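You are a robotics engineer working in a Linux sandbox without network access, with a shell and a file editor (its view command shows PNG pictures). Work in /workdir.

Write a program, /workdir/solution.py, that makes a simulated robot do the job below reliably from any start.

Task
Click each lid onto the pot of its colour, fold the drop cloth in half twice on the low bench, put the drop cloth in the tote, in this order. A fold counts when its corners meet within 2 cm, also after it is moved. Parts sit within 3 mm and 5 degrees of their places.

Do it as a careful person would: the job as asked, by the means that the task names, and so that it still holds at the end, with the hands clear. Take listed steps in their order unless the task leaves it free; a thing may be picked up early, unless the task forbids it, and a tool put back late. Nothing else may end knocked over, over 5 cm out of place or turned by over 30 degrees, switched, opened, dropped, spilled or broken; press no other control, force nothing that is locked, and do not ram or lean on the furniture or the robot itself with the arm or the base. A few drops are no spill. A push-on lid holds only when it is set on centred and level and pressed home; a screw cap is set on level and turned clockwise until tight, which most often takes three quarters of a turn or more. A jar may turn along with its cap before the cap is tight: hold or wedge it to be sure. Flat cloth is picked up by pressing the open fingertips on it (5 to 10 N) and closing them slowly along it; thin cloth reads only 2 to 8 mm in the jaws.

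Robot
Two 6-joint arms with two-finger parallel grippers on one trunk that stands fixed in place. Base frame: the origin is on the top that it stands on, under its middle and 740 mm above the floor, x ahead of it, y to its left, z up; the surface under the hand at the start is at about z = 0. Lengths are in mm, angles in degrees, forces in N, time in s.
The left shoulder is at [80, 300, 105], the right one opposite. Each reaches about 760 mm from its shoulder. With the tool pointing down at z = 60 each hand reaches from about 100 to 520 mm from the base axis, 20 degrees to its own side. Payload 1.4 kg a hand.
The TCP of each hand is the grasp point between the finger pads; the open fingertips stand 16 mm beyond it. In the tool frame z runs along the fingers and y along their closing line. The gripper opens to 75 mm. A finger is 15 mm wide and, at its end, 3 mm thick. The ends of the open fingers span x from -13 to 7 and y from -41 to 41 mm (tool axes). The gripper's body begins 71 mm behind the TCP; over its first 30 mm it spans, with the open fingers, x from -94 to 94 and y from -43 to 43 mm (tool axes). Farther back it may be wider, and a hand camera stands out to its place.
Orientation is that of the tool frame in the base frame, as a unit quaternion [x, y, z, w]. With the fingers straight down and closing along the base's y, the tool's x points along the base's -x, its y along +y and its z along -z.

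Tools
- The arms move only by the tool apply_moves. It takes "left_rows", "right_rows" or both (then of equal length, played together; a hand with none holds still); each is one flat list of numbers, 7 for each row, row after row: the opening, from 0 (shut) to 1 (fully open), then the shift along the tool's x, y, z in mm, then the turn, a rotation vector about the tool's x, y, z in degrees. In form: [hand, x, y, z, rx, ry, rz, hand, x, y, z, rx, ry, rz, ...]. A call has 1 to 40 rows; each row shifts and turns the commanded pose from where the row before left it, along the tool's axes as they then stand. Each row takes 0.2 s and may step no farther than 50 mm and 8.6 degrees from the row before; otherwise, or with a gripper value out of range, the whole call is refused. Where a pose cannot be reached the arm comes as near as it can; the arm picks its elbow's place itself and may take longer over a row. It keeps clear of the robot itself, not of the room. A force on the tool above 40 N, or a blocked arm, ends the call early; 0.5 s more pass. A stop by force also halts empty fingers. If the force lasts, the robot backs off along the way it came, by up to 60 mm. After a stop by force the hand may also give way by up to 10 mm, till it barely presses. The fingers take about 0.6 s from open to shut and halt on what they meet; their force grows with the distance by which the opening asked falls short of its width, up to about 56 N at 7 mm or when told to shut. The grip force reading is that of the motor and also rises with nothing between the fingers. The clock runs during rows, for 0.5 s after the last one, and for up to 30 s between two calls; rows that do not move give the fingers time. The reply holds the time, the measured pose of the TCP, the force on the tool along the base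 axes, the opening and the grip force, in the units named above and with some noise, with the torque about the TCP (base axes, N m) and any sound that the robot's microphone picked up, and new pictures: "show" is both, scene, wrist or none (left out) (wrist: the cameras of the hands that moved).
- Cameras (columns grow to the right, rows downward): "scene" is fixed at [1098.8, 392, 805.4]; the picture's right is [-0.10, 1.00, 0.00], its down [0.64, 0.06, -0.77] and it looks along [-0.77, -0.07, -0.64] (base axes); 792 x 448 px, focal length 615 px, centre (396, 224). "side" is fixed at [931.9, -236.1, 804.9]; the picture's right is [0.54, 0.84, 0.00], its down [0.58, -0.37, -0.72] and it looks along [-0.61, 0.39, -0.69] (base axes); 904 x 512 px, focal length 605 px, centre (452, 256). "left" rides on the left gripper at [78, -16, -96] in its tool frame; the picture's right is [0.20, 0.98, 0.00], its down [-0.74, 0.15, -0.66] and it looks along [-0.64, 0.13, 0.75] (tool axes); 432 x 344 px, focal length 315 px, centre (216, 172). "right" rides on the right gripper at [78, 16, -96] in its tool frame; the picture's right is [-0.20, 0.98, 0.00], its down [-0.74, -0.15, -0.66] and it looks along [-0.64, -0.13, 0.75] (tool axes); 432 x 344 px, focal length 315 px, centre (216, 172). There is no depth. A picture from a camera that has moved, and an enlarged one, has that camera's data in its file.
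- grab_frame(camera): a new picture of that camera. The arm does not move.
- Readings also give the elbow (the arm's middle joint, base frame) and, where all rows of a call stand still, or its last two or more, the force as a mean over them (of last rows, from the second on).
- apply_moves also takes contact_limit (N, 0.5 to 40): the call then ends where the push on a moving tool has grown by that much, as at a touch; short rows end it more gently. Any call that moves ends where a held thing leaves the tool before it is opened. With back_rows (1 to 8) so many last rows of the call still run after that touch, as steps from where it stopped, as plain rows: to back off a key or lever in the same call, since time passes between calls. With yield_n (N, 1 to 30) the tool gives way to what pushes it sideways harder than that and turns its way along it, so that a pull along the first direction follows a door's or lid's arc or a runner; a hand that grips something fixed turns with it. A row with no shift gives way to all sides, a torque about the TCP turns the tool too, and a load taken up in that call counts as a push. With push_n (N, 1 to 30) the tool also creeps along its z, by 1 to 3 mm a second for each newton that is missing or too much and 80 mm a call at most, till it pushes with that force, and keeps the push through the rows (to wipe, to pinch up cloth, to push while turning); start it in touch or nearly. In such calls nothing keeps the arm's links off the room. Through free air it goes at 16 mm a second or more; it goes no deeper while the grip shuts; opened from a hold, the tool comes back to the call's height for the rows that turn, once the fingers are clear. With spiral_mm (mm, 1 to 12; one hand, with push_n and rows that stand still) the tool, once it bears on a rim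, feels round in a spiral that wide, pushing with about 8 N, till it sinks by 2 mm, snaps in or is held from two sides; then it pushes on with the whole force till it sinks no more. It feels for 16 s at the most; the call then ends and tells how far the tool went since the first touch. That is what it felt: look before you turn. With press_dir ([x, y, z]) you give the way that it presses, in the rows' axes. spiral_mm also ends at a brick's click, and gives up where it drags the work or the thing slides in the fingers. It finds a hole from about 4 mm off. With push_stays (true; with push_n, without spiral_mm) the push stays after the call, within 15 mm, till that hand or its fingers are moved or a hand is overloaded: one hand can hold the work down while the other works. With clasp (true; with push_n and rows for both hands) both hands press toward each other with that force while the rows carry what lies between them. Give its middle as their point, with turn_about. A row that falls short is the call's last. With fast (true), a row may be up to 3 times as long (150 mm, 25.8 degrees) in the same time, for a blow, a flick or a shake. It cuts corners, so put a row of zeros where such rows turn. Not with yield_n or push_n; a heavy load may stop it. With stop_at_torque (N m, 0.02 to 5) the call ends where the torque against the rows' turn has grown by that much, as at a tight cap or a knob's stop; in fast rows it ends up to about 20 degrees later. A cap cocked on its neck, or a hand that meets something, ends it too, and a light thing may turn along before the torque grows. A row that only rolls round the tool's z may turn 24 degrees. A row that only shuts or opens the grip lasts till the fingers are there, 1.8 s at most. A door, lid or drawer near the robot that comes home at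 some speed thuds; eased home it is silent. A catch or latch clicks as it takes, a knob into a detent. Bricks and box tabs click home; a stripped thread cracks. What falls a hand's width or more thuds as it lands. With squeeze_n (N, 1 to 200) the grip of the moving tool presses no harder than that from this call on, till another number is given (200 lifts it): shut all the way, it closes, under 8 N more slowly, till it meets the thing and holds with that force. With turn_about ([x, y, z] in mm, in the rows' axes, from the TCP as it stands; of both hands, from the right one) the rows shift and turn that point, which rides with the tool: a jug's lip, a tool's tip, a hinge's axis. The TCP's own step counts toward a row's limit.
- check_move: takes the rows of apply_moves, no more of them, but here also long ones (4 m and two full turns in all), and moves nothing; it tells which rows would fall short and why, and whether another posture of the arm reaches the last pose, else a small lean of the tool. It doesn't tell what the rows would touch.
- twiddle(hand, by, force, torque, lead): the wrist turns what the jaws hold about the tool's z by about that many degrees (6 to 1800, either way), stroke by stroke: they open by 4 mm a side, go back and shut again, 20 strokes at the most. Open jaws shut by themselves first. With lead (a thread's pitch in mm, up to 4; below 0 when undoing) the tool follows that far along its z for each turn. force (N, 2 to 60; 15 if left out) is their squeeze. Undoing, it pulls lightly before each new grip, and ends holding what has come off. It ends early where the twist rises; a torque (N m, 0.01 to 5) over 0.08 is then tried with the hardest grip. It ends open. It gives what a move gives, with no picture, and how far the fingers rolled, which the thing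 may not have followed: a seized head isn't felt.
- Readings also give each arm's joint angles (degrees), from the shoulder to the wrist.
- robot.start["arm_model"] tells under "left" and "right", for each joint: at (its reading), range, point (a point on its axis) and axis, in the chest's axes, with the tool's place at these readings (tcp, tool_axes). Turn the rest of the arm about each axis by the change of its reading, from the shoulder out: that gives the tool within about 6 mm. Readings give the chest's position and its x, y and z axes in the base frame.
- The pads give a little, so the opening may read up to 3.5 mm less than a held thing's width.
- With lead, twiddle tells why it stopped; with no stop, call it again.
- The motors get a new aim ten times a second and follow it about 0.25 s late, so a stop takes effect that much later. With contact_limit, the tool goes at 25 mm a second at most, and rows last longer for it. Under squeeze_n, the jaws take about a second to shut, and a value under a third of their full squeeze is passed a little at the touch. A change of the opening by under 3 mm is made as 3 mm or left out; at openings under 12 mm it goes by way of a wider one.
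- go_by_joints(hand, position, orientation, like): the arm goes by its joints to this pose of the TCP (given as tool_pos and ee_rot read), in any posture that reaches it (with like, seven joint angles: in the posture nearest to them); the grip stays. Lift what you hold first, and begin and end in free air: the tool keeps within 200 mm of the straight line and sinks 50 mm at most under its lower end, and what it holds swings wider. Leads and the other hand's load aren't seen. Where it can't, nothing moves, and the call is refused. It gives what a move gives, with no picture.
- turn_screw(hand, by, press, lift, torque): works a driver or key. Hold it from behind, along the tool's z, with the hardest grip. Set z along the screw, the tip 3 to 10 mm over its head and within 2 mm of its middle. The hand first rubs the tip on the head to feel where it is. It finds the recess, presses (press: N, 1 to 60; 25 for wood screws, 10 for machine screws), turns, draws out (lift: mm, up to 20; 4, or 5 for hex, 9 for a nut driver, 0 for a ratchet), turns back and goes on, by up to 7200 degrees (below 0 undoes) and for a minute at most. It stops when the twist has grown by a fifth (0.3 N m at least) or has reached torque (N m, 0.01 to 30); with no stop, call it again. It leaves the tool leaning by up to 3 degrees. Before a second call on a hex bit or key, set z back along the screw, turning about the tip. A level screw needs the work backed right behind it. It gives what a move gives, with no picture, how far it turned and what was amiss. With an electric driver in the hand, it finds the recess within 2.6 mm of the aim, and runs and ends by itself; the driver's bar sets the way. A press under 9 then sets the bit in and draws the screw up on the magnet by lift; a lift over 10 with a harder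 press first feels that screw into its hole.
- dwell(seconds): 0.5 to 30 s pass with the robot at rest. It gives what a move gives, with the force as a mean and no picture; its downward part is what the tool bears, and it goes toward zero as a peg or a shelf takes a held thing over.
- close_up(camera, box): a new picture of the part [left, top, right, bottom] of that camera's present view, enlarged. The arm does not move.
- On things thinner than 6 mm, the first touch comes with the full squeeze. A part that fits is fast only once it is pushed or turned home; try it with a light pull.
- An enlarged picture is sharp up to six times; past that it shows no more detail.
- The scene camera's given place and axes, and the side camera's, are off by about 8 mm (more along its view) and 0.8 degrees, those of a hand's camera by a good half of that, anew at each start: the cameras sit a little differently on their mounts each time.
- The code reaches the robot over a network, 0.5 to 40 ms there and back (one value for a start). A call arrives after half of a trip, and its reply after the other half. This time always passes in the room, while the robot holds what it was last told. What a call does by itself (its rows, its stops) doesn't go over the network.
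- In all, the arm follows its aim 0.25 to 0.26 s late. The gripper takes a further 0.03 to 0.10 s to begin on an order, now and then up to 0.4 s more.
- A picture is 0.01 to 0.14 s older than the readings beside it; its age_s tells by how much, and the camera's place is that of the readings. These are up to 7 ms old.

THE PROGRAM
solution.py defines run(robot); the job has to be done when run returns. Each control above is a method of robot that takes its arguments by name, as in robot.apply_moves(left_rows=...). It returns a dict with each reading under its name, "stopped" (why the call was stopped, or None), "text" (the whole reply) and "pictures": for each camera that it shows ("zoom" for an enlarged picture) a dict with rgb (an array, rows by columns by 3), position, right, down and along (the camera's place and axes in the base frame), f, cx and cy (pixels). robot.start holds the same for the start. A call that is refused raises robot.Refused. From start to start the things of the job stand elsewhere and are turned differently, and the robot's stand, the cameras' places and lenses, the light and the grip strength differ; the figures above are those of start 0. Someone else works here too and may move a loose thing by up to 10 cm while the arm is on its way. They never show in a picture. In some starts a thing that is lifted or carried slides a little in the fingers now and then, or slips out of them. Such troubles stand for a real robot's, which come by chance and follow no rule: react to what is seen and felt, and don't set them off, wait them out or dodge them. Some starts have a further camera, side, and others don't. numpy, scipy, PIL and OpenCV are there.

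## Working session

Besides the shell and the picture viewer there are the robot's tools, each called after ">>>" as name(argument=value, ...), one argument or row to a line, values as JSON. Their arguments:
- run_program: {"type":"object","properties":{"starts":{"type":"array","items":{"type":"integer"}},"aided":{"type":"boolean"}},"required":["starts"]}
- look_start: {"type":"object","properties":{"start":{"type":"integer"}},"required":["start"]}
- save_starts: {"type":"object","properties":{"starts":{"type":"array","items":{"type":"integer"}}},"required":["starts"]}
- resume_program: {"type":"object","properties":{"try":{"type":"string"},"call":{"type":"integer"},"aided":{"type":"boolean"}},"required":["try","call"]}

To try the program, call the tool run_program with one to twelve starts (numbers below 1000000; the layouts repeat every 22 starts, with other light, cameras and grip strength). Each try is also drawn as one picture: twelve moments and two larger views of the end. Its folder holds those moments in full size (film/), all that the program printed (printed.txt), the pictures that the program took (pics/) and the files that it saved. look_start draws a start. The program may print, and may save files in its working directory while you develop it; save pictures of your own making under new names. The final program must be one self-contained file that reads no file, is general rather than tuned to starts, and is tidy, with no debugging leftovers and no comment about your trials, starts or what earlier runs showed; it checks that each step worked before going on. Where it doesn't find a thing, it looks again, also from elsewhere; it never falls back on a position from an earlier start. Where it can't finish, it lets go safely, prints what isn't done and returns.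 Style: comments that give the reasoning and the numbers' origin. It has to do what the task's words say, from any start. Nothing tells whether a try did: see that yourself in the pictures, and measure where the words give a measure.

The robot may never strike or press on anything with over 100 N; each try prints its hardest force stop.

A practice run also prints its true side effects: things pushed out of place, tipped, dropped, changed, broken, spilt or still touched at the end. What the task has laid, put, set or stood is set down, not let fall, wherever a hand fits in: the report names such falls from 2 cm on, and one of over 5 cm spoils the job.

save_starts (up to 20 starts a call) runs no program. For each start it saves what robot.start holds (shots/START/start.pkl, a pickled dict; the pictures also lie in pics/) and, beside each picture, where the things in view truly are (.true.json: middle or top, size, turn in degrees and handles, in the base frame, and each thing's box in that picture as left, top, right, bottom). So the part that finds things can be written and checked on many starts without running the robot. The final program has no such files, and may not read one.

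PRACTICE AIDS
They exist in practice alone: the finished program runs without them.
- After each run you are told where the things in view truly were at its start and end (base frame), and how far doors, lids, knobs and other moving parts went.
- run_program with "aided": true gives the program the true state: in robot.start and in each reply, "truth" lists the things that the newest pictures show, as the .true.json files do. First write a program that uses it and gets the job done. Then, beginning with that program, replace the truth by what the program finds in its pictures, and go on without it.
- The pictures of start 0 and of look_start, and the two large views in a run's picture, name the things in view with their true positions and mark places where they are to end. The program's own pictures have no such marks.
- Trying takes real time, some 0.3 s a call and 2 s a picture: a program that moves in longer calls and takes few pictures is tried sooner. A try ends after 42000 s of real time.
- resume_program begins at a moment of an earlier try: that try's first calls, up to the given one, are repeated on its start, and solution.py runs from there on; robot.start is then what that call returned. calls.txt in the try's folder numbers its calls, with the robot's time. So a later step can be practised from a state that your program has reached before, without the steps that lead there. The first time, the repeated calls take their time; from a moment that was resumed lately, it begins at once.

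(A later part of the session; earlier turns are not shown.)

```bash
cd /workdir; cat src/a_core.py src/b_motion.py
```

```text
import itertools
from contextlib import suppress
from functools import cached_property

import cv2
import numpy as np
from scipy.ndimage import binary_fill_holes, map_coordinates
from scipy.spatial.transform import Rotation

# ----------------------------------------------------------------------------
# Geometry (mm and radians; base frame, the bench top is z = 0)
# ----------------------------------------------------------------------------

DEG = np.pi / 180
UP = np.array([0.0, 0.0, 1.0])
DOWN = np.diag([-1.0, 1.0, -1.0])  # tool axes: fingers down, closing along y


class Trouble(Exception):
    """A step has not worked; the text says why."""


def unit(v):
    v = np.asarray(v, float)
    return v / np.maximum(np.linalg.norm(v, axis=-1, keepdims=True), 1e-9)


def norm(v):
    return np.linalg.norm(v, axis=-1)


def turn(axis, angle):
    """Rotation matrices about coordinate axis 0, 1 or 2."""
    angle = np.asarray(angle, float)
    i, j = (axis + 1) % 3, (axis + 2) % 3
    m = np.zeros(angle.shape + (3, 3))
    m[..., axis, axis] = 1
    m[..., i, i] = m[..., j, j] = np.cos(angle)
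    m[..., j, i] = np.sin(angle)
    m[..., i, j] = -np.sin(angle)
    return m


def from_rotvec(v):
    return Rotation.from_rotvec(v).as_matrix()


def to_rotvec(m):
    return Rotation.from_matrix(m).as_rotvec()


def heading(v):
    v = np.asarray(v, float)
    return np.arctan2(v[..., 1], v[..., 0])


def along(angle):
    """Level unit vectors with these headings."""
    angle = np.asarray(angle, float)
    return np.stack([np.cos(angle), np.sin(angle), 0 * angle], -1)


def wrap(angle):
    return (angle + np.pi) % (2 * np.pi) - np.pi


def at_height(p, z):
    p = np.asarray(p, float)
    return np.stack([p[..., 0], p[..., 1], z + 0 * p[..., 0]], -1)


def tool_axes(yaw, lean=0.0, swing=0.0):
    """The hand turned by yaw about the vertical, its tips leant ahead about the
    closing line and swung sideways."""
    return turn(2, yaw) @ turn(1, -np.asarray(lean, float)) @ turn(0, swing) @ DOWN


def grid(*axes):
    return [a.ravel() for a in np.meshgrid(*axes, indexing="ij")]


def box_corners(centre, half):
    signs = np.array(list(itertools.product((-1, 1), repeat=3)))
    return np.asarray(centre, float) + signs * half


class Unknown:
    """Numbers for the pictures to settle: what is expected, and how far off they may be."""

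    def __init__(self, give, expected=0.0):
        self.give = np.array(give, float)
        self.expected = np.zeros(len(give)) + expected
        self.value = self.expected.copy()


class View:
    """A picture with its pinhole camera; axes has the rows right, down, along."""

    def __init__(self, picture):
        self.rgb = picture["rgb"]
        self.size = np.array(self.rgb.shape[1::-1])
        self.f = picture["f"]
        self.centre = np.array([picture["cx"], picture["cy"]]) - 0.5
        u, _, v = np.linalg.svd([picture["right"], picture["down"], picture["along"]])
        self.told = np.array(picture["position"], float), u @ v
        self.place, self.axes = self.told

    def pixel(self, points):
        q = (np.asarray(points, float) - self.place) @ self.axes.T
        return self.centre + self.f * q[..., :2] / np.maximum(q[..., 2:], 1.0)

    def ray(self, pixels):
        xy = (np.asarray(pixels, float) - self.centre) / self.f
        return unit(np.concatenate([xy, np.ones_like(xy[..., :1])], -1) @ self.axes)

    def on_level(self, pixels, z):
        d = self.ray(pixels)
        return self.place + d * ((z - self.place[2]) / np.minimum(d[..., 2], -1e-3))[..., None]

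    def shows(self, points, border=2):
        u = self.pixel(points)
        return np.all((u > border) & (u < self.size - 1 - border), -1)

    def sample(self, image, points):
        """The image's values at these places in the room, 0 outside the picture."""
        u = self.pixel(points)
        return map_coordinates(image, [u[..., 1], u[..., 0]], order=1)

    def mm_per_pixel(self, point):
        return norm(point - self.place) / self.f


# ----------------------------------------------------------------------------
# One arm: kinematics, the error of its readings, its bulk
# ----------------------------------------------------------------------------

# Link sizes from robot.start["arm_model"]. The six angles are base yaw, shoulder,
# elbow, wrist pitch, wrist swing and roll, all 0 with the upper arm upright and
# the fingers down.
SHOULDER_OUT, UPPER_ARM, FOREARM, WRIST_DROP = 20.0, 264.0, np.array([245.0, 0, 60]), 74.0
WRIST_TO_TCP = np.array([44.0, 0, 166.3])
TIP = np.array([3.0, 0, 16])  # middle of the fingers' ends, tool axes
JAW = 75.0
# Joint springs in N mm per radian, from motor torque over lag when pressing.
STIFFNESS = np.array([80.0, 80, 80, 10, 10, 10]) * 1000
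BACKLASH = 0.25 * DEG  # of the base joint, behind its encoder
USUAL_POSTURE = np.array([0, 22, -10, -12, 0, 0]) * DEG


class Arm:
    def __init__(self, name, reply):
        self.name = name
        self.side = 1 if name == "left" else -1
        yaw = sorted([148 * self.side, -173 * self.side])
        # The elbow is kept 19 degrees short of straight, where the arm is singular.
        self.low = np.array([yaw[0], -88, -57, -178, -88, -118]) * DEG
        self.high = np.array([yaw[1], 118, 85, -2, 88, 118]) * DEG
        # Found by the survey: joint offsets (6), their slopes over the angle (6), the shift (3)
        # and turn (3) of the camera on its mount, and the TCP's error in the usual posture (3).
        # That error is small however large the offsets are, so they shift the base against it.
        self.errors = Unknown(np.repeat([3 * DEG, 0.7 * DEG, 5, 0.5 * DEG, 5], [6, 6, 3, 3, 3]))
        self.lever = np.zeros((3, 6))
        self.lever = self.jacobian(USUAL_POSTURE, self.forward(USUAL_POSTURE)[0])
        self.blur = 6.0  # how far the fingers may be from where its camera expects them
        self.local = np.zeros(6)  # what the latest close look adds to the error model
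        self.slack = 0.0
        self.read(reply)
        self.aim = self.reading.copy()  # what the motors are told
        self.lead = np.zeros(6)  # the part of the aim that only overcomes friction
        self.grip = min(self.opening / JAW, 1.0)
        self.wish = DOWN  # the tool's axes while it carries cloth, as far as the joints allow
        self.hold = None  # how it holds the cloth
        self.dropped = self.base  # where it last let go of the cloth

    @property
    def drift(self):
        return self.errors.value[18:] - self.lever @ self.errors.value[:6]

    @property
    def base(self):
        return self.drift + [60, 300 * self.side, 105]

    def read(self, reply):
        place = reply[self.name + "_tool_pos"] + self.drift
        axes = Rotation.from_quat(reply[self.name + "_ee_rot"]).as_matrix()
        self.reading = self.inverse(place, axes, clip=True)
        self.opening = reply[self.name + "_opening"]
        self.squeeze = reply[self.name + "_gripper_force"]

    def chain(self, q):
        """Points on the six joints and the TCP, the joints' axes, and the tool's axes."""
        q = np.asarray(q, float)
        r1 = turn(2, q[..., 0])
        r2 = r1 @ turn(1, q[..., 1])
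        r3 = r2 @ turn(1, q[..., 2])
        r4 = r3 @ turn(1, q[..., 3])
        r5 = r4 @ turn(0, q[..., 4])
        tool = r5 @ turn(2, q[..., 5]) @ DOWN
        base = self.base
        shoulder = base + SHOULDER_OUT * r1[..., 0]
        elbow = shoulder + UPPER_ARM * r2[..., 2]
        pitch = elbow + r3 @ FOREARM
        wrist = pitch - WRIST_DROP * r4[..., 2]
        points = [base + 0 * wrist, shoulder, elbow, pitch, wrist, wrist,
                  wrist + tool @ WRIST_TO_TCP]
        axes = [r1[..., 2], r1[..., 1], r1[..., 1], r1[..., 1], r4[..., 0], r5[..., 2]]
        return np.stack(points, -2), np.stack(axes, -2), tool

    def forward(self, q):
        points, _, tool = self.chain(q)
        return points[..., 6, :], tool

    def inverse(self, place, tool, clip=False):
        """Joint angles, elbow up, for TCP poses; NaN where the arm is too short."""
        wrist = place - tool @ WRIST_TO_TCP - self.base
        yaw = heading(wrist)
        m = turn(2, -yaw) @ tool @ DOWN
        pitch = np.arctan2(m[..., 0, 2], m[..., 2, 2])
        out = norm(wrist[..., :2]) - SHOULDER_OUT + WRIST_DROP * np.sin(pitch)
        up = wrist[..., 2] + WRIST_DROP * np.cos(pitch)
        fore = norm(FOREARM)
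        cos = (out ** 2 + up ** 2 - UPPER_ARM ** 2 - fore ** 2) / (2 * UPPER_ARM * fore)
        bend = np.arccos(np.clip(cos, -1, 1))
        if not clip:
            bend = np.where(np.abs(cos) > 1, np.nan, bend)
        shoulder = np.arctan2(out, up) - np.arctan2(fore * np.sin(bend),
                                                    UPPER_ARM + fore * np.cos(bend))
        elbow = bend - np.arctan2(FOREARM[0], FOREARM[2])
        return np.stack([yaw, shoulder, elbow, pitch - shoulder - elbow,
                         np.arcsin(np.clip(-m[..., 1, 2], -1, 1)),
                         np.arctan2(m[..., 1, 0], m[..., 1, 1])], -1)

    def for_tip(self, tip, tool):
        return self.inverse(tip - tool @ TIP, tool)

    def true_angles(self, reading):
        offset, slope = self.errors.value[:12].reshape(2, 6)
        return reading + offset + slope * (reading - USUAL_POSTURE)

    def read_angles(self, q):
        offset, slope = self.errors.value[:12].reshape(2, 6)
        return (q - self.local - offset + slope * USUAL_POSTURE) / (1 + slope)

    @property
    def q(self):
        """Where the links truly are."""
        return self.true_angles(self.reading) + self.local - [self.slack, 0, 0, 0, 0, 0]

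    @property
    def pose(self):
        return self.forward(self.q)

    @property
    def tip(self):
        place, tool = self.pose
        return place + tool @ TIP

    def ends(self, margin):
        """The lowest and the highest true angles that leave the joints this margin."""
        return self.true_angles(self.low + margin), self.true_angles(self.high - margin)

    def room_in_joints(self, q):
        """The least angle to a joint's end; negative where q is out of reach."""
        reading = self.read_angles(q)
        room = np.minimum(reading - self.low, self.high - reading).min(-1)
        return np.where(np.isnan(room), -1.0, room)

    def friction(self, q):
        """How far each joint trails a slow aim. Measured by moving to and fro: the
        shoulder's share grows with the arm's reach, as its load does."""
        reach = norm((self.chain(q)[0][..., 3, :] - self.base)[..., :2])
        trail = np.zeros(np.shape(q)) + [0.2, 0, 0.8, 0.8, 0.9, 0.8]
        trail[..., 1] = np.clip(reach / 500 + 0.3, 0.5, 1.4)
        return trail * DEG

    def jacobian(self, q, point):
        points, axes, _ = self.chain(q)
        return np.cross(axes, point - points[:6]).T

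    def hand_bulk(self, opening):
        """Spheres (x, y, z, radius; tool axes) that fill fingers, body and camera."""
        spheres = [(78, -16 * self.side, -100, 17), (40, -8 * self.side, -110, 10),
                   (-44, 0, -105, 34), (-44, 0, -150, 34)]
        for sign in (-1, 1):
            # A finger is a wedge: (z, its two edges in x, its thickness).
            for z, back, front, thick in ((14.5, 0, 5, 3), (6, -6, 5, 5), (-4, -13, 4, 7),
                                          (-18, -23, 2, 11), (-35, -36, -2, 18),
                                          (-55, -62, -8, 26)):
                for x in (back, front):
                    spheres.append((x, sign * (opening + thick) / 2, z, thick / 2))
            spheres += [(x, sign * y, -80, 13) for x in (-80, -45, -10)
                        for y in (20, max(40, opening / 2 + 22))]
        return np.array(spheres, float)

    def bulk(self, q, opening=None):
        """Centres and radii of spheres that fill the arm; the links' come first."""
        points, axes, tool = self.chain(q)
        shoulder, elbow, pitch, wrist = (points[..., i, :] for i in (1, 2, 3, 4))
        links = [shoulder + (elbow - shoulder) * t for t in (0, 0.25, 0.5, 0.75, 1)]
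        links += [elbow + (pitch - elbow) * t for t in (0.25, 0.5, 0.75, 1)]
        links += [wrist, wrist + 50 * axes[..., 4, :]]
        hand = self.hand_bulk(self.grip * JAW if opening is None else opening)
        placed = points[..., 6:, :] + hand[:, :3] @ np.swapaxes(tool, -1, -2)
        radii = np.r_[50, 40, 40, 42, 52, 45, 42, 42, 48, 36, 36, hand[:, 3]]
        return np.concatenate([np.stack(links, -2), placed], -2), radii


LINK_SPHERES = 11
# The spheres of Arm.bulk in convex groups: links, the hand's body, then the two fingers.
ARM_PARTS = [np.r_[0:5], np.r_[4:9], np.r_[8:11], np.r_[9:11, 13:15, 27:33, 45:51],
             np.r_[11:13], np.r_[15:27], np.r_[33:45]]



# ----------------------------------------------------------------------------
# Moving the arms
# ----------------------------------------------------------------------------

ROW_SHIFT, ROW_TURN = 49.0, 8.4 * DEG  # just under what apply_moves allows


def joint_line(q0, q1):
    steps = int(np.abs(q1 - q0).max() / (1.5 * DEG)) + 2
    return np.linspace(q0, q1, steps)


def pose_line(pose0, pose1, steps=None):
    """Places and tool axes on the straight way between two poses."""
    (p0, r0), (p1, r1) = pose0, pose1
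    rotvec = to_rotvec(r0.T @ r1)
    steps = steps or int(max(norm(p1 - p0) / 5, norm(rotvec) / (1.5 * DEG))) + 2
    t = np.linspace(0, 1, steps)[:, None]
    return p0 + (p1 - p0) * t, r0 @ from_rotvec(rotvec * t)


def box_distance(points, centre, yaw, half):
    local = np.abs((points - centre) @ turn(2, yaw)) - half
    return norm(np.maximum(local, 0)) + np.minimum(local.max(-1), 0)


def post_distance(points, centre, radius, top):
    """Distance to an upright cylinder that stands on the bench."""
    out = norm(points[..., :2] - centre[:2]) - radius
    up = points[..., 2] - top
    return np.hypot(np.maximum(out, 0), np.maximum(up, 0)) + np.minimum(np.maximum(out, up), 0)


class Mover:
    """Plays paths of true joint angles, and knows what the arms may run into."""

    def __init__(self, robot):
        self.robot = robot
        self.reply = robot.start
        self.left, self.right = Arm("left", robot.start), Arm("right", robot.start)
        self.arms = (self.left, self.right)
        self.things = []  # each has a method distance(points)
        self.sounds = ""
        self.stop = None  # why the last move was cut short

    def other(self, arm):
        return self.right if arm is self.left else self.left

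    # -- clearance ------------------------------------------------------------

    def clearance(self, arm, q, opening=None, ignore=(), touch=0.0):
        """The arm's least gap to the things, the bench and the robot's fixed parts. The
        fingertips' gap to the bench counts as wider by touch."""
        q = np.nan_to_num(q)
        centres, radii = arm.bulk(q, opening)
        gap = centres[..., 2] + touch * (radii < 6)
        for thing in self.things:
            if thing not in ignore:
                gap = np.minimum(gap, thing.distance(centres))
        # The trunk is a post on a foot. A higher bench with bottles stands behind it. The
        # radii include the 25 mm or so by which check_move keeps off the robot's own parts.
        origin = np.zeros(3)
        gap = np.minimum(gap, post_distance(centres, origin, 85, 115))
        gap = np.minimum(gap, post_distance(centres, origin, 50, 1500))
        gap = np.minimum(gap, centres[..., 0] + 140)
        gap = np.minimum(gap, post_distance(centres, self.other(arm).base, 75, 170))
        own = post_distance(centres[..., LINK_SPHERES:, :], arm.base, 78, 170)
        upper = norm(centres[..., LINK_SPHERES:, None, :] - centres[..., None, 1:4, :])
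        own = np.minimum(own, upper.min(-1) - 62)
        # The two spheres at the shoulder never leave the arm's own foot.
        return np.minimum((gap - radii)[..., 2:].min(-1), (own - radii[LINK_SPHERES:]).min(-1))

    def gap_between(self, arm, q, q_other=None):
        """The least gap between this arm at q and the other one."""
        other = self.other(arm)
        a, ra = arm.bulk(np.nan_to_num(q))
        b, rb = other.bulk(other.q if q_other is None else np.nan_to_num(q_other))
        keep = (ra > 8) | (ra < 2)  # the fingers' middles add nothing here
        d = norm(a[..., keep, None, :] - b[..., None, keep, :]) - ra[keep, None] - rb[keep]
        return d.min((-1, -2)) - 30  # the robot refuses to bring its arms nearer

    def is_free(self, arm, q, gap=15.0, **options):
        q = np.asarray(q)
        free = np.atleast_1d(arm.room_in_joints(q) > 2.5 * DEG)
        q = np.atleast_2d(q)
        if free.any():
            free[free] = self.clearance(arm, q[free], **options) > gap
        if free.any():
            free[free] = self.gap_between(arm, q[free]) > 15
        return free

    # -- playing rows ---------------------------------------------------------

    def send(self, aims, grips=None, **options):
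        """Takes each arm's aims, one a row. False if the robot stopped on the way."""
        count = len(next(iter(aims.values())))
        poses = {arm: arm.forward(np.vstack([arm.aim, aims[arm]])) for arm in aims}
        rows = {arm: [] for arm in aims}
        stride = 3 if options.get("fast") else 1
        for k in range(count):
            steps = {arm: (p[k + 1] - p[k], to_rotvec(r[k].T @ r[k + 1]))
                     for arm, (p, r) in poses.items()}
            parts = int(max(max(norm(shift) / ROW_SHIFT, norm(rotvec) / ROW_TURN)
                            for shift, rotvec in steps.values()) / stride) + 1
            for arm, (shift, rotvec) in steps.items():
                if grips and arm in grips:
                    arm.grip = float(np.clip(grips[arm][k], 0, 1))
                for i in range(parts):
                    axes = poses[arm][1][k] @ from_rotvec(rotvec * i / parts)
                    rows[arm].append([arm.grip, *(shift @ axes / parts), *(rotvec / parts / DEG)])
        for first in range(0, len(next(iter(rows.values()))), 40):
            try:
                self.take(self.robot.apply_moves(**options, **{
                    arm.name + "_rows": np.round(rows[arm][first:first + 40], 4).ravel().tolist()
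                    for arm in rows}))
                short = "out of reach" in self.reply["text"]
                self.stop = self.reply["stopped"] or ("out of reach" if short else None)
            except self.robot.Refused as refusal:
                self.stop = str(refusal)
                note('refused', refusal)
            if self.stop:
                for arm in aims:
                    self.reset_aim(arm)
                return False
        for arm in aims:
            arm.aim = np.array(aims[arm][-1])
        return True

    def reset_aim(self, arm):
        """After a stop the robot's own aim is unknown. Going to where the hand is sets it."""
        try:
            self.take(self.robot.go_by_joints(
                hand=arm.name, position=self.reply[arm.name + "_tool_pos"],
                orientation=self.reply[arm.name + "_ee_rot"]))
        except self.robot.Refused:
            pass
        arm.aim, arm.lead = arm.reading.copy(), np.zeros(6)

    def take(self, reply):
        self.reply = reply
        self.sounds += " ".join(line for line in reply["text"].split("\n") if "heard" in line)
        for arm in self.arms:
            arm.read(reply)

    def follow(self, paths, speed=180.0, rest=0, ease=(2, 3)):
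        """Plays paths of true joint angles (of equal length) together, at this speed of
        the TCP in mm/s, easing in and out over so many rows. Each joint's aim leads by its
        friction."""
        cost = 0
        for arm, path in paths.items():
            if arm.room_in_joints(path).min() < min(arm.room_in_joints(arm.q), 0) - 0.5 * DEG:
                raise Trouble(f"the {arm.name} arm cannot reach")
            place, tool = arm.forward(path)
            angle = norm(to_rotvec(np.swapaxes(tool[:-1], 1, 2) @ tool[1:]))
            angle = np.maximum(angle, np.abs(np.diff(path, axis=0)).max(1) / 1.5)
            cost = np.maximum(cost, np.maximum(norm(np.diff(place, axis=0)) / (0.2 * speed),
                                               angle / (DEG * np.clip(speed / 25, 3, 7.5))))
        cost = np.r_[0, np.cumsum(cost + 1e-9)]
        rows = np.arange(1, int(cost[-1] + sum(ease) / 2) + 1)
        pace = np.minimum(1, np.minimum(rows / ease[0], rows[::-1] / ease[1]))
        marks = np.cumsum(pace) / pace.sum() * cost[-1]
        aims = {}
        for arm, path in paths.items():
            wanted = arm.read_angles(np.stack([np.interp(marks, cost, j) for j in path.T], 1))
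            trail = arm.friction(wanted)
            trail[:, 0] += BACKLASH
            now = arm.reading - [arm.slack, 0, 0, 0, 0, 0]
            # What friction does not explain of the present lag is sag; it holds nearby.
            sag = np.clip(arm.aim - arm.reading - arm.lead, -1.5 * DEG, 1.5 * DEG)
            leads = []
            for step, most in zip(np.diff(np.vstack([now, wanted]), axis=0), trail):
                # The lead builds up over the first half degree of a joint's travel.
                arm.lead = np.clip(arm.lead + 4 * step, -most, most)
                arm.slack = np.clip(arm.slack + 4 * step[0], -BACKLASH, BACKLASH)
                leads.append(arm.lead)
            fade = np.exp(-norm(wanted - now) / (40 * DEG))[:, None]
            aims[arm] = np.clip(wanted + leads + sag * fade, arm.low, arm.high)
            aims[arm] = np.vstack([aims[arm]] + [aims[arm][-1]] * rest)
        return self.send(aims)

    def wait(self, arm, rows=2):
        return self.send({arm: [arm.aim] * rows})

    def set_jaws(self, openings, rows=1):
        """Brings the jaws of these arms to these widths in so many rows."""
        grips = {arm: np.linspace(arm.grip, width / JAW, rows + 1)[1:]
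                 for arm, width in openings.items()}
        return self.send({arm: [arm.aim] * rows for arm in openings}, grips)

    def straight(self, arm, place, tool=None, speed=120.0, rest=0):
        pose = arm.pose
        line = pose_line(pose, (place, pose[1] if tool is None else tool))
        return self.follow({arm: arm.inverse(*line)}, speed, rest)

    def nudge(self, arm, shift):
        """A small, exact shift of the fingertips by the three big joints. A joint that turns
        back must first wind its spring through the friction; that is done in parts, so that
        it does not overshoot."""
        step = np.linalg.solve(arm.jacobian(arm.q, arm.tip)[:, :3], shift)
        step[np.abs(step) < 0.04 * DEG] = 0
        way, most = np.sign(step), arm.friction(arm.q)[:3] + [BACKLASH, 0, 0]
        wound = way * arm.lead[:3] / most
        lead = np.where(way == 0, arm.lead[:3], way * most * np.clip(wound + 0.25, 0.25, 1))
        start, before = arm.aim, arm.reading
        aim = start + np.r_[0.9 * step + lead - arm.lead[:3], 0, 0, 0]
        played = self.send({arm: [start + (aim - start) * t for t in (0.5, 0.85, 1, 1)]})
        moved = (arm.reading - before)[:3]
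        slack = np.clip(arm.slack + moved[0], -BACKLASH, BACKLASH)
        moved[0] -= slack - arm.slack
        arm.slack = slack
        arm.lead[:3] = np.where(way * moved > 0.05 * DEG, way * most,
                                np.clip(lead + 0.9 * step, -most, most))
        return played

    def settle(self, arm, tip, tolerance=1.5, tries=4):
        for _ in range(tries):
            error = tip - arm.tip
            pushing = norm(self.reply[arm.name + "_force"]) > 12
            if norm(error) < tolerance or pushing or not self.nudge(arm, error):
                break

    def bear(self, arm, force, rest_aim, rows=3):
        """Winds the joints' springs so that the fingertips push with just this force. A
        plain shift of the soft arm into the work would also drag it sideways."""
        aim = rest_aim + arm.jacobian(arm.q, arm.tip).T @ force / STIFFNESS
        return self.send({arm: np.linspace(arm.aim, aim, rows + 1)[1:]})

    # -- free travel ----------------------------------------------------------

    def route(self, arm, goal):
        """A clear path to the goal: the straight one in the joints, or over postures
        with the hand raised and drawn in."""
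        start = arm.q

        def wide_enough(gaps, way):
            """25 mm, or near an end of the way as much as is there."""
            ends = np.minimum(gaps[0] + 0.1 * way, max(gaps[-1], 4) + 0.1 * (way[-1] - way))
            return np.all(gaps > np.minimum(25, ends - 4))

        def raised(q, shoulder, elbow):
            pitch = min(-8 * DEG, q[1:4].sum() - (shoulder + elbow) * DEG)
            return np.r_[q[0], shoulder * DEG, elbow * DEG, pitch, 0.5 * q[4], q[5]]

        def lifted(q, by):
            return q - np.array([0, by, by, -by / 2, 0, 0]) * DEG

        options = [[]]
        for by in (6, 12, 20):
            options += [[lifted((start + goal) / 2, by)], [lifted(start, by), lifted(goal, by)]]
        for posture in ((0, -15), (-20, 0), (-35, 15)):
            high = [raised(start, *posture), raised(goal, *posture)]
            options += [high, [lifted(start, 8), *high, lifted(goal, 8)]]
        for vias in options:
            stops = [start, *(np.clip(via, *arm.ends(6 * DEG)) for via in vias), goal]
            path = np.vstack([joint_line(a, b) for a, b in zip(stops, stops[1:])])
            way = np.r_[0, np.cumsum(norm(np.diff(arm.forward(path)[0], axis=0)))]
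            if (wide_enough(self.clearance(arm, path), way)
                    and wide_enough(self.gap_between(arm, path), way)):
                return path
        return None

    def travel(self, arm, goal, speed=240.0, rest=0):
        for _ in range(2):
            path = self.route(arm, goal)
            if path is None:
                raise Trouble(f"no clear way for the {arm.name} arm")
            if self.follow({arm: path}, speed, rest):
                return
        raise Trouble(f"the {arm.name} arm was stopped: {self.stop}")
```

```bash
cd /workdir; cat src/f_hands.py src/g_chart.py
```

```text
# ----------------------------------------------------------------------------
# Handling cloth: where the fingertips go matters, the hand's attitude less
# ----------------------------------------------------------------------------

def posture(arm, tip, wish, seed, rounds=4):
    """Joint angles near the seed that bring the fingertips there, with the tool's axes as
    near to the wish as the joints' ranges let them be."""
    q = seed.copy()
    low, high = arm.ends(9 * DEG)
    high[2] = 45 * DEG  # bent further, the elbow brings the hand too near the arm's foot
    for _ in range(rounds):
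        points, axes, tool = arm.chain(q)
        at = points[6] + tool @ TIP
        excess = np.clip(q, low, high) - q
        # Weights in mm per radian: attitude, joint ends, size of the step.
        slopes = np.vstack([np.cross(axes, at - points[:6]).T, 8 * axes.T,
                            np.diag(40.0 * (excess != 0)), 6 * np.eye(6)])
        misfit = np.r_[tip - at, 8 * to_rotvec(wish @ tool.T), 40 * excess, np.zeros(6)]
        step = np.linalg.lstsq(slopes, misfit, rcond=None)[0]
        q += step / max(1, np.abs(step).max() / (4 * DEG))
    return q


def through(stops, count):
    """So many points on each leg of the way through these stops."""
    return np.vstack([np.linspace(a, b, count + 1)[1:] for a, b in zip(stops, stops[1:])])


def yaw_of(tool):
    """The yaw of tool_axes."""
    return heading(tool[..., 1]) - np.pi / 2


def shortfall(value, wanted, least):
    """A cost that grows as a value falls below what is wanted; endless below the least."""
    return np.where(value < least, np.inf, np.maximum(wanted - value, 0))


class Layer:
    """Cloth that lies anywhere on the bench up to this height."""

    def __init__(self, height):
        self.height = height

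    def distance(self, points):
        return points[..., 2] - self.height


class Drape:
    """Cloth that hangs from a hand."""

    def __init__(self, tip):
        self.tip = tip

    def distance(self, points):
        return post_distance(points, self.tip, 45, self.tip[2] - 20)


class Hands(LidFitter):
    # -- planning -------------------------------------------------------------

    def from_front(self, points):
        """How far these places lie from the bench's front edge, 230 mm beyond the board's middle."""
        return self.board_pose[0][0] + 230 - points[..., 0]

    def room(self, points):
        """How far these places lie from all that stands on the bench, and from its front edge."""
        # The board is 310 by 170 mm. What stands on it keeps 15 mm from its edge.
        middle, yaw = self.board_pose
        above, points = points[..., 2] > 25, at_height(points, 0)
        gaps = [box_distance(points, middle, yaw, [155, 85, 999]) + 15 * above,
                self.from_front(points), points[..., 0] + 60, norm(points) - 60]
        gaps += [box_distance(points, at_height(arm.base, 0), 0, [45, 105, 999])
                 for arm in self.arms]
        gaps += [norm(points - at_height(lid.place, 0)) - Lid.RADIUS for lid in self.lids.values()]
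        if self.tote:
            gaps.append(box_distance(points, self.tote.place, heading(self.tote.axes[:, 0]),
                                     np.r_[Tote.HALF, 999]))
        return np.min(gaps, 0)

    def room_for_fingers(self, places, tools, opening):
        return np.minimum(*(self.room(places + side * (opening / 2 + 4) * tools[..., 1])
                            for side in (-1, 1)))

    def strain_aloft(self, arm, tips):
        """The cost of holding the fingertips at these places (N, 3) in the air."""
        leans = np.arange(0, 121, 12)
        tools = tool_axes(heading(tips - arm.base)[:, None] + 0 * leans, leans * DEG)
        q = arm.for_tip(tips[:, None], tools)
        cost = shortfall(arm.room_in_joints(q) / DEG, 20, 8) / 2 + leans / 60
        q = q[np.arange(len(q)), cost.argmin(1)]
        return (cost.min(1) + shortfall(self.clearance(arm, q, 0), 45, 15) / 10
                + shortfall(norm((tips - arm.base)[:, :2]), 270, 205) / 20)

    def strain_at_bench(self, arm, places, yaws, spread=30, both_ways=False, opening=50,
                        fence=None, alone=False):
        """For each place the cost and the tool axes of the easiest way to touch it, facing
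        within so many degrees of its yaw (or, both ways, of the opposite one). A fence is the
        way from there to where the other hand will be."""
        places, yaws = np.atleast_2d(places), np.atleast_1d(yaws)
        single = len(places) == 1
        off, back, lean = grid(np.arange(-spread, spread + 1, 5 if single else 15),
                               np.arange(1 + both_ways), np.arange(-20, 41, 5 if single else 10))
        tools = tool_axes(yaws[:, None] + (off + 180 * back) * DEG, lean * DEG + 0 * yaws[:, None])
        q = np.array([arm.for_tip(places[:, None] + up * UP, tools) for up in (0, 45)])
        cost = shortfall(arm.room_in_joints(q).min(0) / DEG, 14, 4)
        cost += np.abs(lean - 8) / 8 + np.abs(off) / 5 + 4 * back
        cost += shortfall(self.room_for_fingers(places[:, None], tools, opening), 25, 10) / 3
        if fence is not None:
            spheres, fence = arm.hand_bulk(opening), np.atleast_2d(fence)[:, None]
            bulge = ((unit(fence)[..., None, :] @ tools)[..., 0, :] @ (spheres[:, :3] - TIP).T
                     + spheres[:, 3]).max(-1)
            cost += shortfall(norm(fence) / 2 - bulge, 32, 20) / 2
        rows, best = np.arange(len(places))[:, None], np.argsort(cost)[:, :150 if single else 5]
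        q, cost = q[:, rows, best], cost[rows, best]
        cost += shortfall(self.clearance(arm, q[0], opening, touch=30), 25, 4) / 3
        if single and not alone:
            cost += shortfall(self.gap_between(arm, q).min(0), 35, 8) / 3
        return cost.min(1), tools[rows[:, 0], best[rows[:, 0], cost.argmin(1)]]

    def plan_touch(self, arm, place, yaw, **options):
        cost, tools = self.strain_at_bench(arm, place, yaw, **options)
        if np.isinf(cost[0]):
            raise Trouble(f"the cloth lies out of the {arm.name} hand's reach")
        return tools[0]

    # -- moving ---------------------------------------------------------------

    def tip_path(self, arm, tips, wish=None):
        """A joint path along these fingertip places. The attitude goes over to a new wish,
        and as the hand rises to fingers that point outward, which reach highest."""
        # The wrist cannot hold the hand up right in front of its own foot.
        out = (tips - arm.base) * [1, 1, 0]
        tips = tips + unit(out) * np.maximum(np.minimum(215, 120 + tips[:, 2] / 2) - norm(out), 0)[:, None]
        old, arm.wish = arm.wish, arm.wish if wish is None else wish
        lows = pose_line((UP, old), (UP, arm.wish), len(tips) + 1)[1][1:]
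        highs = tool_axes(heading(tips - arm.base), 70 * DEG + 0 * tips[:, 2])
        share = np.clip((tips[:, 2:] - 130) / 380, 0, 1)
        path = [arm.q]
        for tip, axes in zip(tips, lows @ from_rotvec(to_rotvec(lows.swapaxes(1, 2) @ highs) * share)):
            path.append(posture(arm, tip, axes, path[-1]))
        place, tool = arm.forward(np.array(path[1:]))
        if norm(place + tool @ TIP - tips).max() > 15:
            raise Trouble(f"the {arm.name} arm cannot reach")

    def carry(self, ways, wishes=None, speed=150.0, rest=0, ease=(2, 3)):
        """Moves these arms' fingertips together through their stops."""
        paths = {arm: self.tip_path(arm, through([arm.tip, *stops], max(4, 48 // len(stops))),
                                    (wishes or {}).get(arm)) for arm, stops in ways.items()}
        arm = next(iter(paths))
        note('carry', {a.name: ways[a][-1] for a in ways}, 'gap', self.gap_between(arm, paths[arm], paths.get(self.other(arm))).min(), 'clear', [int(self.clearance(a, paths[a], touch=60).min()) for a in paths])
        if not self.follow(paths, speed, rest, ease):
            raise Trouble(f"the cloth was not carried through: {self.stop}")

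    def among(self, cloth, move):
        """Makes a free move that also keeps off the cloth."""
        things, self.things = self.things, self.things + cloth
        try:
            return move()
        finally:
            self.things = things

    def look_at(self, arm, target, yaw, cloth, distance=270):
        """A picture of a place from about that far, as steep as can be, facing about this way;
        None if the camera cannot get there."""
        off, lean, far = grid(np.arange(-90, 91, 15), np.arange(-25, 46, 10),
                              np.arange(220, 461, 40))
        tools, mount = tool_axes(yaw + off * DEG, lean * DEG), self.mounts[arm]
        sight = tools @ (mount.ray(mount.size * [0.5, 0.28]) @ mount.tool)
        q = arm.inverse(target - far[:, None] * sight - tools @ mount.mount[0], tools)
        cost = np.abs(off) / 12 + np.abs(far - distance) / 30 + 12 * (1 + sight[:, 2])
        cost += shortfall(arm.room_in_joints(q) / DEG, 12, 4)

        def go():
            free = np.flatnonzero(self.is_free(arm, q, 20))
            for k in free[np.argsort(cost[free])][:8]:
                path = self.route(arm, q[k])
                if path is not None and self.follow({arm: path}, 260):
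                    return self.hand_shot(arm)
            return None

        return self.among(cloth, go)

    def squeeze_on(self, arm, place, tool, force=7.0):
        """From just above: presses the open fingertips on the cloth and shuts them slowly."""
        self.straight(arm, place + 7 * UP - tool @ TIP, tool, speed=50, rest=1)
        self.settle(arm, place + 6 * UP, 3, 3)
        self.dip(arm, arm.tip[2] - place[2])
        rest = arm.aim
        self.bear(arm, -force * UP, rest)
        note('pressed', arm.tip - place, self.reply[arm.name + '_force'], 'level', np.arcsin(arm.pose[1][2, 1]) / DEG)
        # The press reads 14 N at most. More means that a finger stands on something.
        if self.reply[arm.name + "_force"][2] > 18:
            self.bear(arm, 0 * UP, rest, 2)
            return False
        # Under squeeze_n the jaws shut slowly, and then keep squeezing as the cloth gives.
        # Rows that stand quite still would each wait for the fingers.
        stir = np.outer(np.arange(8) % 2, np.eye(6)[5]) * 0.3 * DEG
        if not self.send({arm: arm.aim + stir}, {arm: np.zeros(8)}, squeeze_n=50):
            self.bear(arm, -force * UP, rest)
            self.send({arm: [arm.aim] * 2}, squeeze_n=50)
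        self.bear(arm, 0 * UP, rest, 2)
        arm.wish = tool
        note('shut', arm.tip - place, arm.opening, arm.squeeze)
        return arm.opening >= 0.6  # empty jaws read 0, a single layer about 1.5 mm


# ----------------------------------------------------------------------------
# Seeing the cloth on the bench
# ----------------------------------------------------------------------------

HEM = 9.0  # a dark stitch line runs this far inside each edge


class Corner:
    """A corner of the cloth's outline; inward is the heading of its bisector."""

    def __init__(self, place, inward):
        self.place, self.inward = at_height(place, 1.0), inward
        self.angle = 90 * DEG
        self.straight = 0.0  # the share of the worse edge that lies on a line
        self.hems = np.zeros(2)  # how dark the stitch lines are, right and left

    def edge(self, side):
        """The way along the right (-1) or left (1) edge, and the way out over it."""
        way = self.inward + side * self.angle / 2
        return along(way), along(way + side * np.pi / 2)

    @property
    def square(self):
        return abs(self.angle - 90 * DEG) < 14 * DEG and self.straight > 0.6

    @property
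    def flat(self):
        """Only a true corner that lies about flat shows the stitch line along both edges."""
        return self.hems.min() > 0.012 and 55 < self.angle / DEG < 115 and self.straight > 0.45

    @property
    def likely(self):
        """Worth a closer look; from afar the stitches are faint."""
        return self.flat or self.square and (self.hems.min() > 0 or self.hems.max() > 0.03)

    def __repr__(self):
        return 'Corner(%s in %.0f angle %.0f straight %.2f hems %s)' % (self.place[:2], self.inward / DEG, self.angle / DEG, self.straight, self.hems * 100)


class Chart:
    """A square of the bench as seen from above, drawn from one picture."""

    def __init__(self, shot, centre, half, room, step=1.0, z=1.0):
        self.shot, self.step = shot, step
        count = len(np.arange(-half, half + 1, step))
        self.places = square_round(centre, half, step, z).reshape(count, count, 3)
        # Things up to the pots' and the tote's height may stand in the line of sight.
        way = shot.place - self.places
        self.seen = shot.sees(self.places)
        for up in (0, 30, 62):
            self.seen &= room(self.places + way * up / way[..., 2:]) > 4
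        blur = max(0.6, 0.5 * step / shot.mm_per_pixel(centre))
        rgb = cv2.GaussianBlur(shot.rgb.astype(np.float32), (0, 0), blur)
        red, self.light, blue = (np.log(shot.sample(rgb[..., c], self.places) + 6) for c in range(3))
        # Cloth that faces up is about 0.25 paler than the wood. The weight of red is the one
        # at which the warm sun and its shadows cancel.
        self.pale = blue - 0.75 * red
        self.pale -= self.level_of_wood()
        self.cloth = np.clip((self.pale - 0.05) / 0.12, 0, 1) * self.seen

    def level_of_wood(self):
        """A plane through the commonest low values; sheen and lens shade tilt it."""
        if self.seen.sum() < 200:
            return 0.0
        offsets = (self.places - self.places.mean((0, 1)))[..., :2] / 100
        terms = np.dstack([offsets, np.ones(self.seen.shape)])
        level = np.percentile(self.pale[self.seen], 30)
        for _ in range(5):
            wood = self.seen & (np.abs(self.pale - level) < 0.08)
            a = terms[wood]
            level = terms @ np.linalg.solve(a.T @ a + np.diag([0.03, 0.03, 1e-6]) * (len(a) + 1),
                                            a.T @ self.pale[wood])
        return level

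    def at(self, image, points):
        index = (np.asarray(points) - self.places[0, 0]) / self.step
        return map_coordinates(image, [index[..., 0], index[..., 1]], float, order=1)

    def corner_fits(self, places, headings, length=40):
        """How well right angles at these places, facing these ways, part cloth from wood."""
        fits = []
        for way in headings:
            sides = []
            for side in (-1, 1):
                ahead, out = Corner(UP, way).edge(side)
                inner = np.arange(7, length, 4)[:, None] * ahead - 3.5 * out
                outer = np.arange(-9, length, 4)[:, None] * ahead + 4 * out
                inside, outside = (self.at(self.cloth, places[:, None] + strip).mean(1)
                                   for strip in (inner, outer))
                unseen = 1 - self.at(self.seen, places[:, None] + outer).mean(1)
                sides.append(inside - outside - 0.6 * unseen)
            fits.append(np.minimum(*sides))
        return np.array(fits)

    def stack(self, expected, reach):
        """The outline's corner where several layers lie on each other, or None."""
        places = square_round(expected.place, reach, 1.5, 1.0)
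        headings = expected.inward + np.arange(-21, 22, 3) * DEG
        fits = self.corner_fits(places, headings, 56)
        way, k = np.nonzero(fits > fits.max() - 0.06)
        corner = Corner(places[k].mean(0), headings[way].mean())
        for k, side in enumerate((-1, 1)):
            corner.hems[k] = self.stitches(corner, side, np.arange(5, 24, 0.5)).max()
        note('stack', fits.max(), corner, 'expected', expected.place)
        return corner if fits.max() > 0.45 else None

    def corners(self, near, reach, inward, spread):
        """The corners within reach of a place that face about this way, the best first."""
        rim = cv2.morphologyEx((self.cloth > 0.5).astype(np.uint8), cv2.MORPH_GRADIENT,
                               np.ones((5, 5), np.uint8)) > 0
        rim &= self.seen & (norm((self.places - near)[..., :2]) < reach)
        every = max(1, round(2 / self.step))
        places = self.places[::every, ::every][rim[::every, ::every]]
        headings = inward + np.arange(-spread, spread + DEG, 8 * DEG)
        fits = self.corner_fits(places, headings)
        found = []
        while fits.size and fits.max() > 0.45 and len(found) < 4:
            way, k = np.unravel_index(fits.argmax(), fits.shape)
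            found.append(self.refine(Corner(places[k], headings[way])))
            fits[:, norm(places - places[k]) < 22] = 0
        return sorted(found, key=lambda c: (c.flat, c.square), reverse=True)

    def refine(self, corner):
        """Lays the corner's two edges on the steepest steps from cloth to wood."""
        lengths = np.arange(5, 46, 1.5)
        for reach in (6, 3):
            steps = np.arange(-reach - 2, reach + 2.1, 0.5)
            lines, shares = [], []
            for side in (-1, 1):
                ahead, out = corner.edge(side)
                points = corner.place + lengths[:, None, None] * ahead + steps[:, None] * out
                pale = self.at(self.pale, points)
                drop = pale[:, :-6] - pale[:, 6:]
                found = steps[3:-3][drop.argmax(1)]
                seen = self.at(self.seen, points).min(1) > 0.9
                sharp = seen & (drop.max(1) > 0.06)
                weights, line = sharp.astype(float), np.zeros(2)
                terms = np.c_[np.ones(len(lengths)), lengths / 25]
                for _ in range(4):
                    weighted = terms.T * weights
                    line = np.linalg.solve(weighted @ terms + 0.02 * np.eye(2), weighted @ found)
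                    weights = sharp / (1 + (found - terms @ line) ** 2)
                shares.append((weights > 0.35).sum() / max(seen.sum(), 14))
                lines.append((corner.place + line[0] * out, unit(ahead + line[1] / 25 * out)))
            (a, right), (b, left) = lines
            shift = np.linalg.solve(np.c_[right[:2], -left[:2]], (b - a)[:2])[0]
            corner.place, corner.inward = a + shift * right, heading(right + left)
            corner.angle, corner.straight = np.arccos(right @ left), min(shares)
        for k, side in enumerate((-1, 1)):
            corner.hems[k] = self.stitches(corner, side, HEM + np.arange(-2, 2.1, 0.5)).max()
        return corner

    def stitches(self, corner, side, insets):
        """How much darker than their two sides lines at these insets from an edge are."""
        ahead, out = corner.edge(side)
        points = (corner.place + np.arange(12, 46, 1.5)[:, None, None] * ahead
                  - insets[:, None] * out)
        apart = max(2.0, 2.2 * self.shot.mm_per_pixel(corner.place)) * out
        middle, *sides = (self.at(self.light, points + k * apart) for k in (0, -1, 1))
        seen = self.at(self.seen, points).min(1) > 0.9
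        if seen.sum() < 6:
            return 0 * insets
        return np.median((np.minimum(*sides) - middle)[seen], axis=0)

    def top_corner(self, corner, reach=45):
        """Where layers lie on each other at this corner: the place of the top one's corner, or
        None. Its stitch lines make the innermost dark angle."""
        apart = max(2.0, 2.2 * self.shot.mm_per_pixel(corner.place))
        apexes = square_round(corner.place + HEM * np.sqrt(2) * along(corner.inward), reach, 1.0, 1.0)
        headings = corner.inward + np.arange(-18, 19, 3) * DEG
        fits = []
        for way in headings:
            sides = []
            for side in (-1, 1):
                ahead, out = Corner(corner.place, way).edge(side)
                middle, *flanks = (self.at(self.light, self.places + k * apart * out) for k in (0, -1, 1))
                darkness = (np.minimum(*flanks) - middle) * self.seen
                line = apexes[:, None] + np.arange(2, 34, 2.0)[:, None] * ahead
                sides.append(np.percentile(self.at(darkness, line), 30, axis=1))
            fits.append(np.minimum(*sides))
        fits = np.array(fits)
        way, k = np.nonzero(fits > max(0.012, 0.4 * fits.max()))
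        if not len(k):
            return None
        inner = apexes[k] @ along(corner.inward)
        best = np.where(inner > inner.max() - 4, fits[way, k], 0).argmax()
        note('top', fits.max() * 100, fits[way[best], k[best]] * 100, (headings[way[best]] - corner.inward) / DEG)
        return apexes[k[best]] - HEM * np.sqrt(2) * along(headings[way[best]])

    def disc(self, radius):
        return cv2.getStructuringElement(cv2.MORPH_ELLIPSE, (2 * round(radius / self.step) + 1,) * 2)

    def silhouette(self):
        """Where crumpled cloth hides the wood, and where that can be told. Its shaded sides
        are not pale, but sharp edges enclose them. The wood's grain runs along y."""
        smooth = cv2.GaussianBlur(self.pale, (0, 0), 1.5 / self.step)
        slope_x, slope_y = np.gradient(smooth, self.step)
        slope = np.hypot(0.5 * slope_x, slope_y)
        sure = cv2.erode(self.seen.astype(np.uint8), self.disc(5)) > 0
        grain = np.median(slope[sure]) if sure.any() else 0
        mask = sure & ((slope > max(0.012, 5 * grain)) | (smooth > 0.13))
        mask = cv2.morphologyEx(mask.astype(np.uint8), cv2.MORPH_CLOSE, self.disc(6))
        mask = cv2.erode(binary_fill_holes(mask).astype(np.uint8), self.disc(2))
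        return cv2.morphologyEx(mask, cv2.MORPH_OPEN, self.disc(4)), sure


def cloth_places(charts):
    """The largest patch that most of these charts show as cloth. What stands high above the
    bench falls on other places in each view, and is voted out."""
    masks, sure = np.array([chart.silhouette() for chart in charts]).swapaxes(0, 1)
    cloth = (masks & sure).sum(0) > 0.6 * sure.sum(0)
    labels = cv2.connectedComponents(cv2.dilate(cloth.astype(np.uint8), charts[0].disc(8)))[1]
    largest = np.bincount(labels[cloth], minlength=1).argmax()
    return charts[0].places[cloth & (labels == largest)]
```

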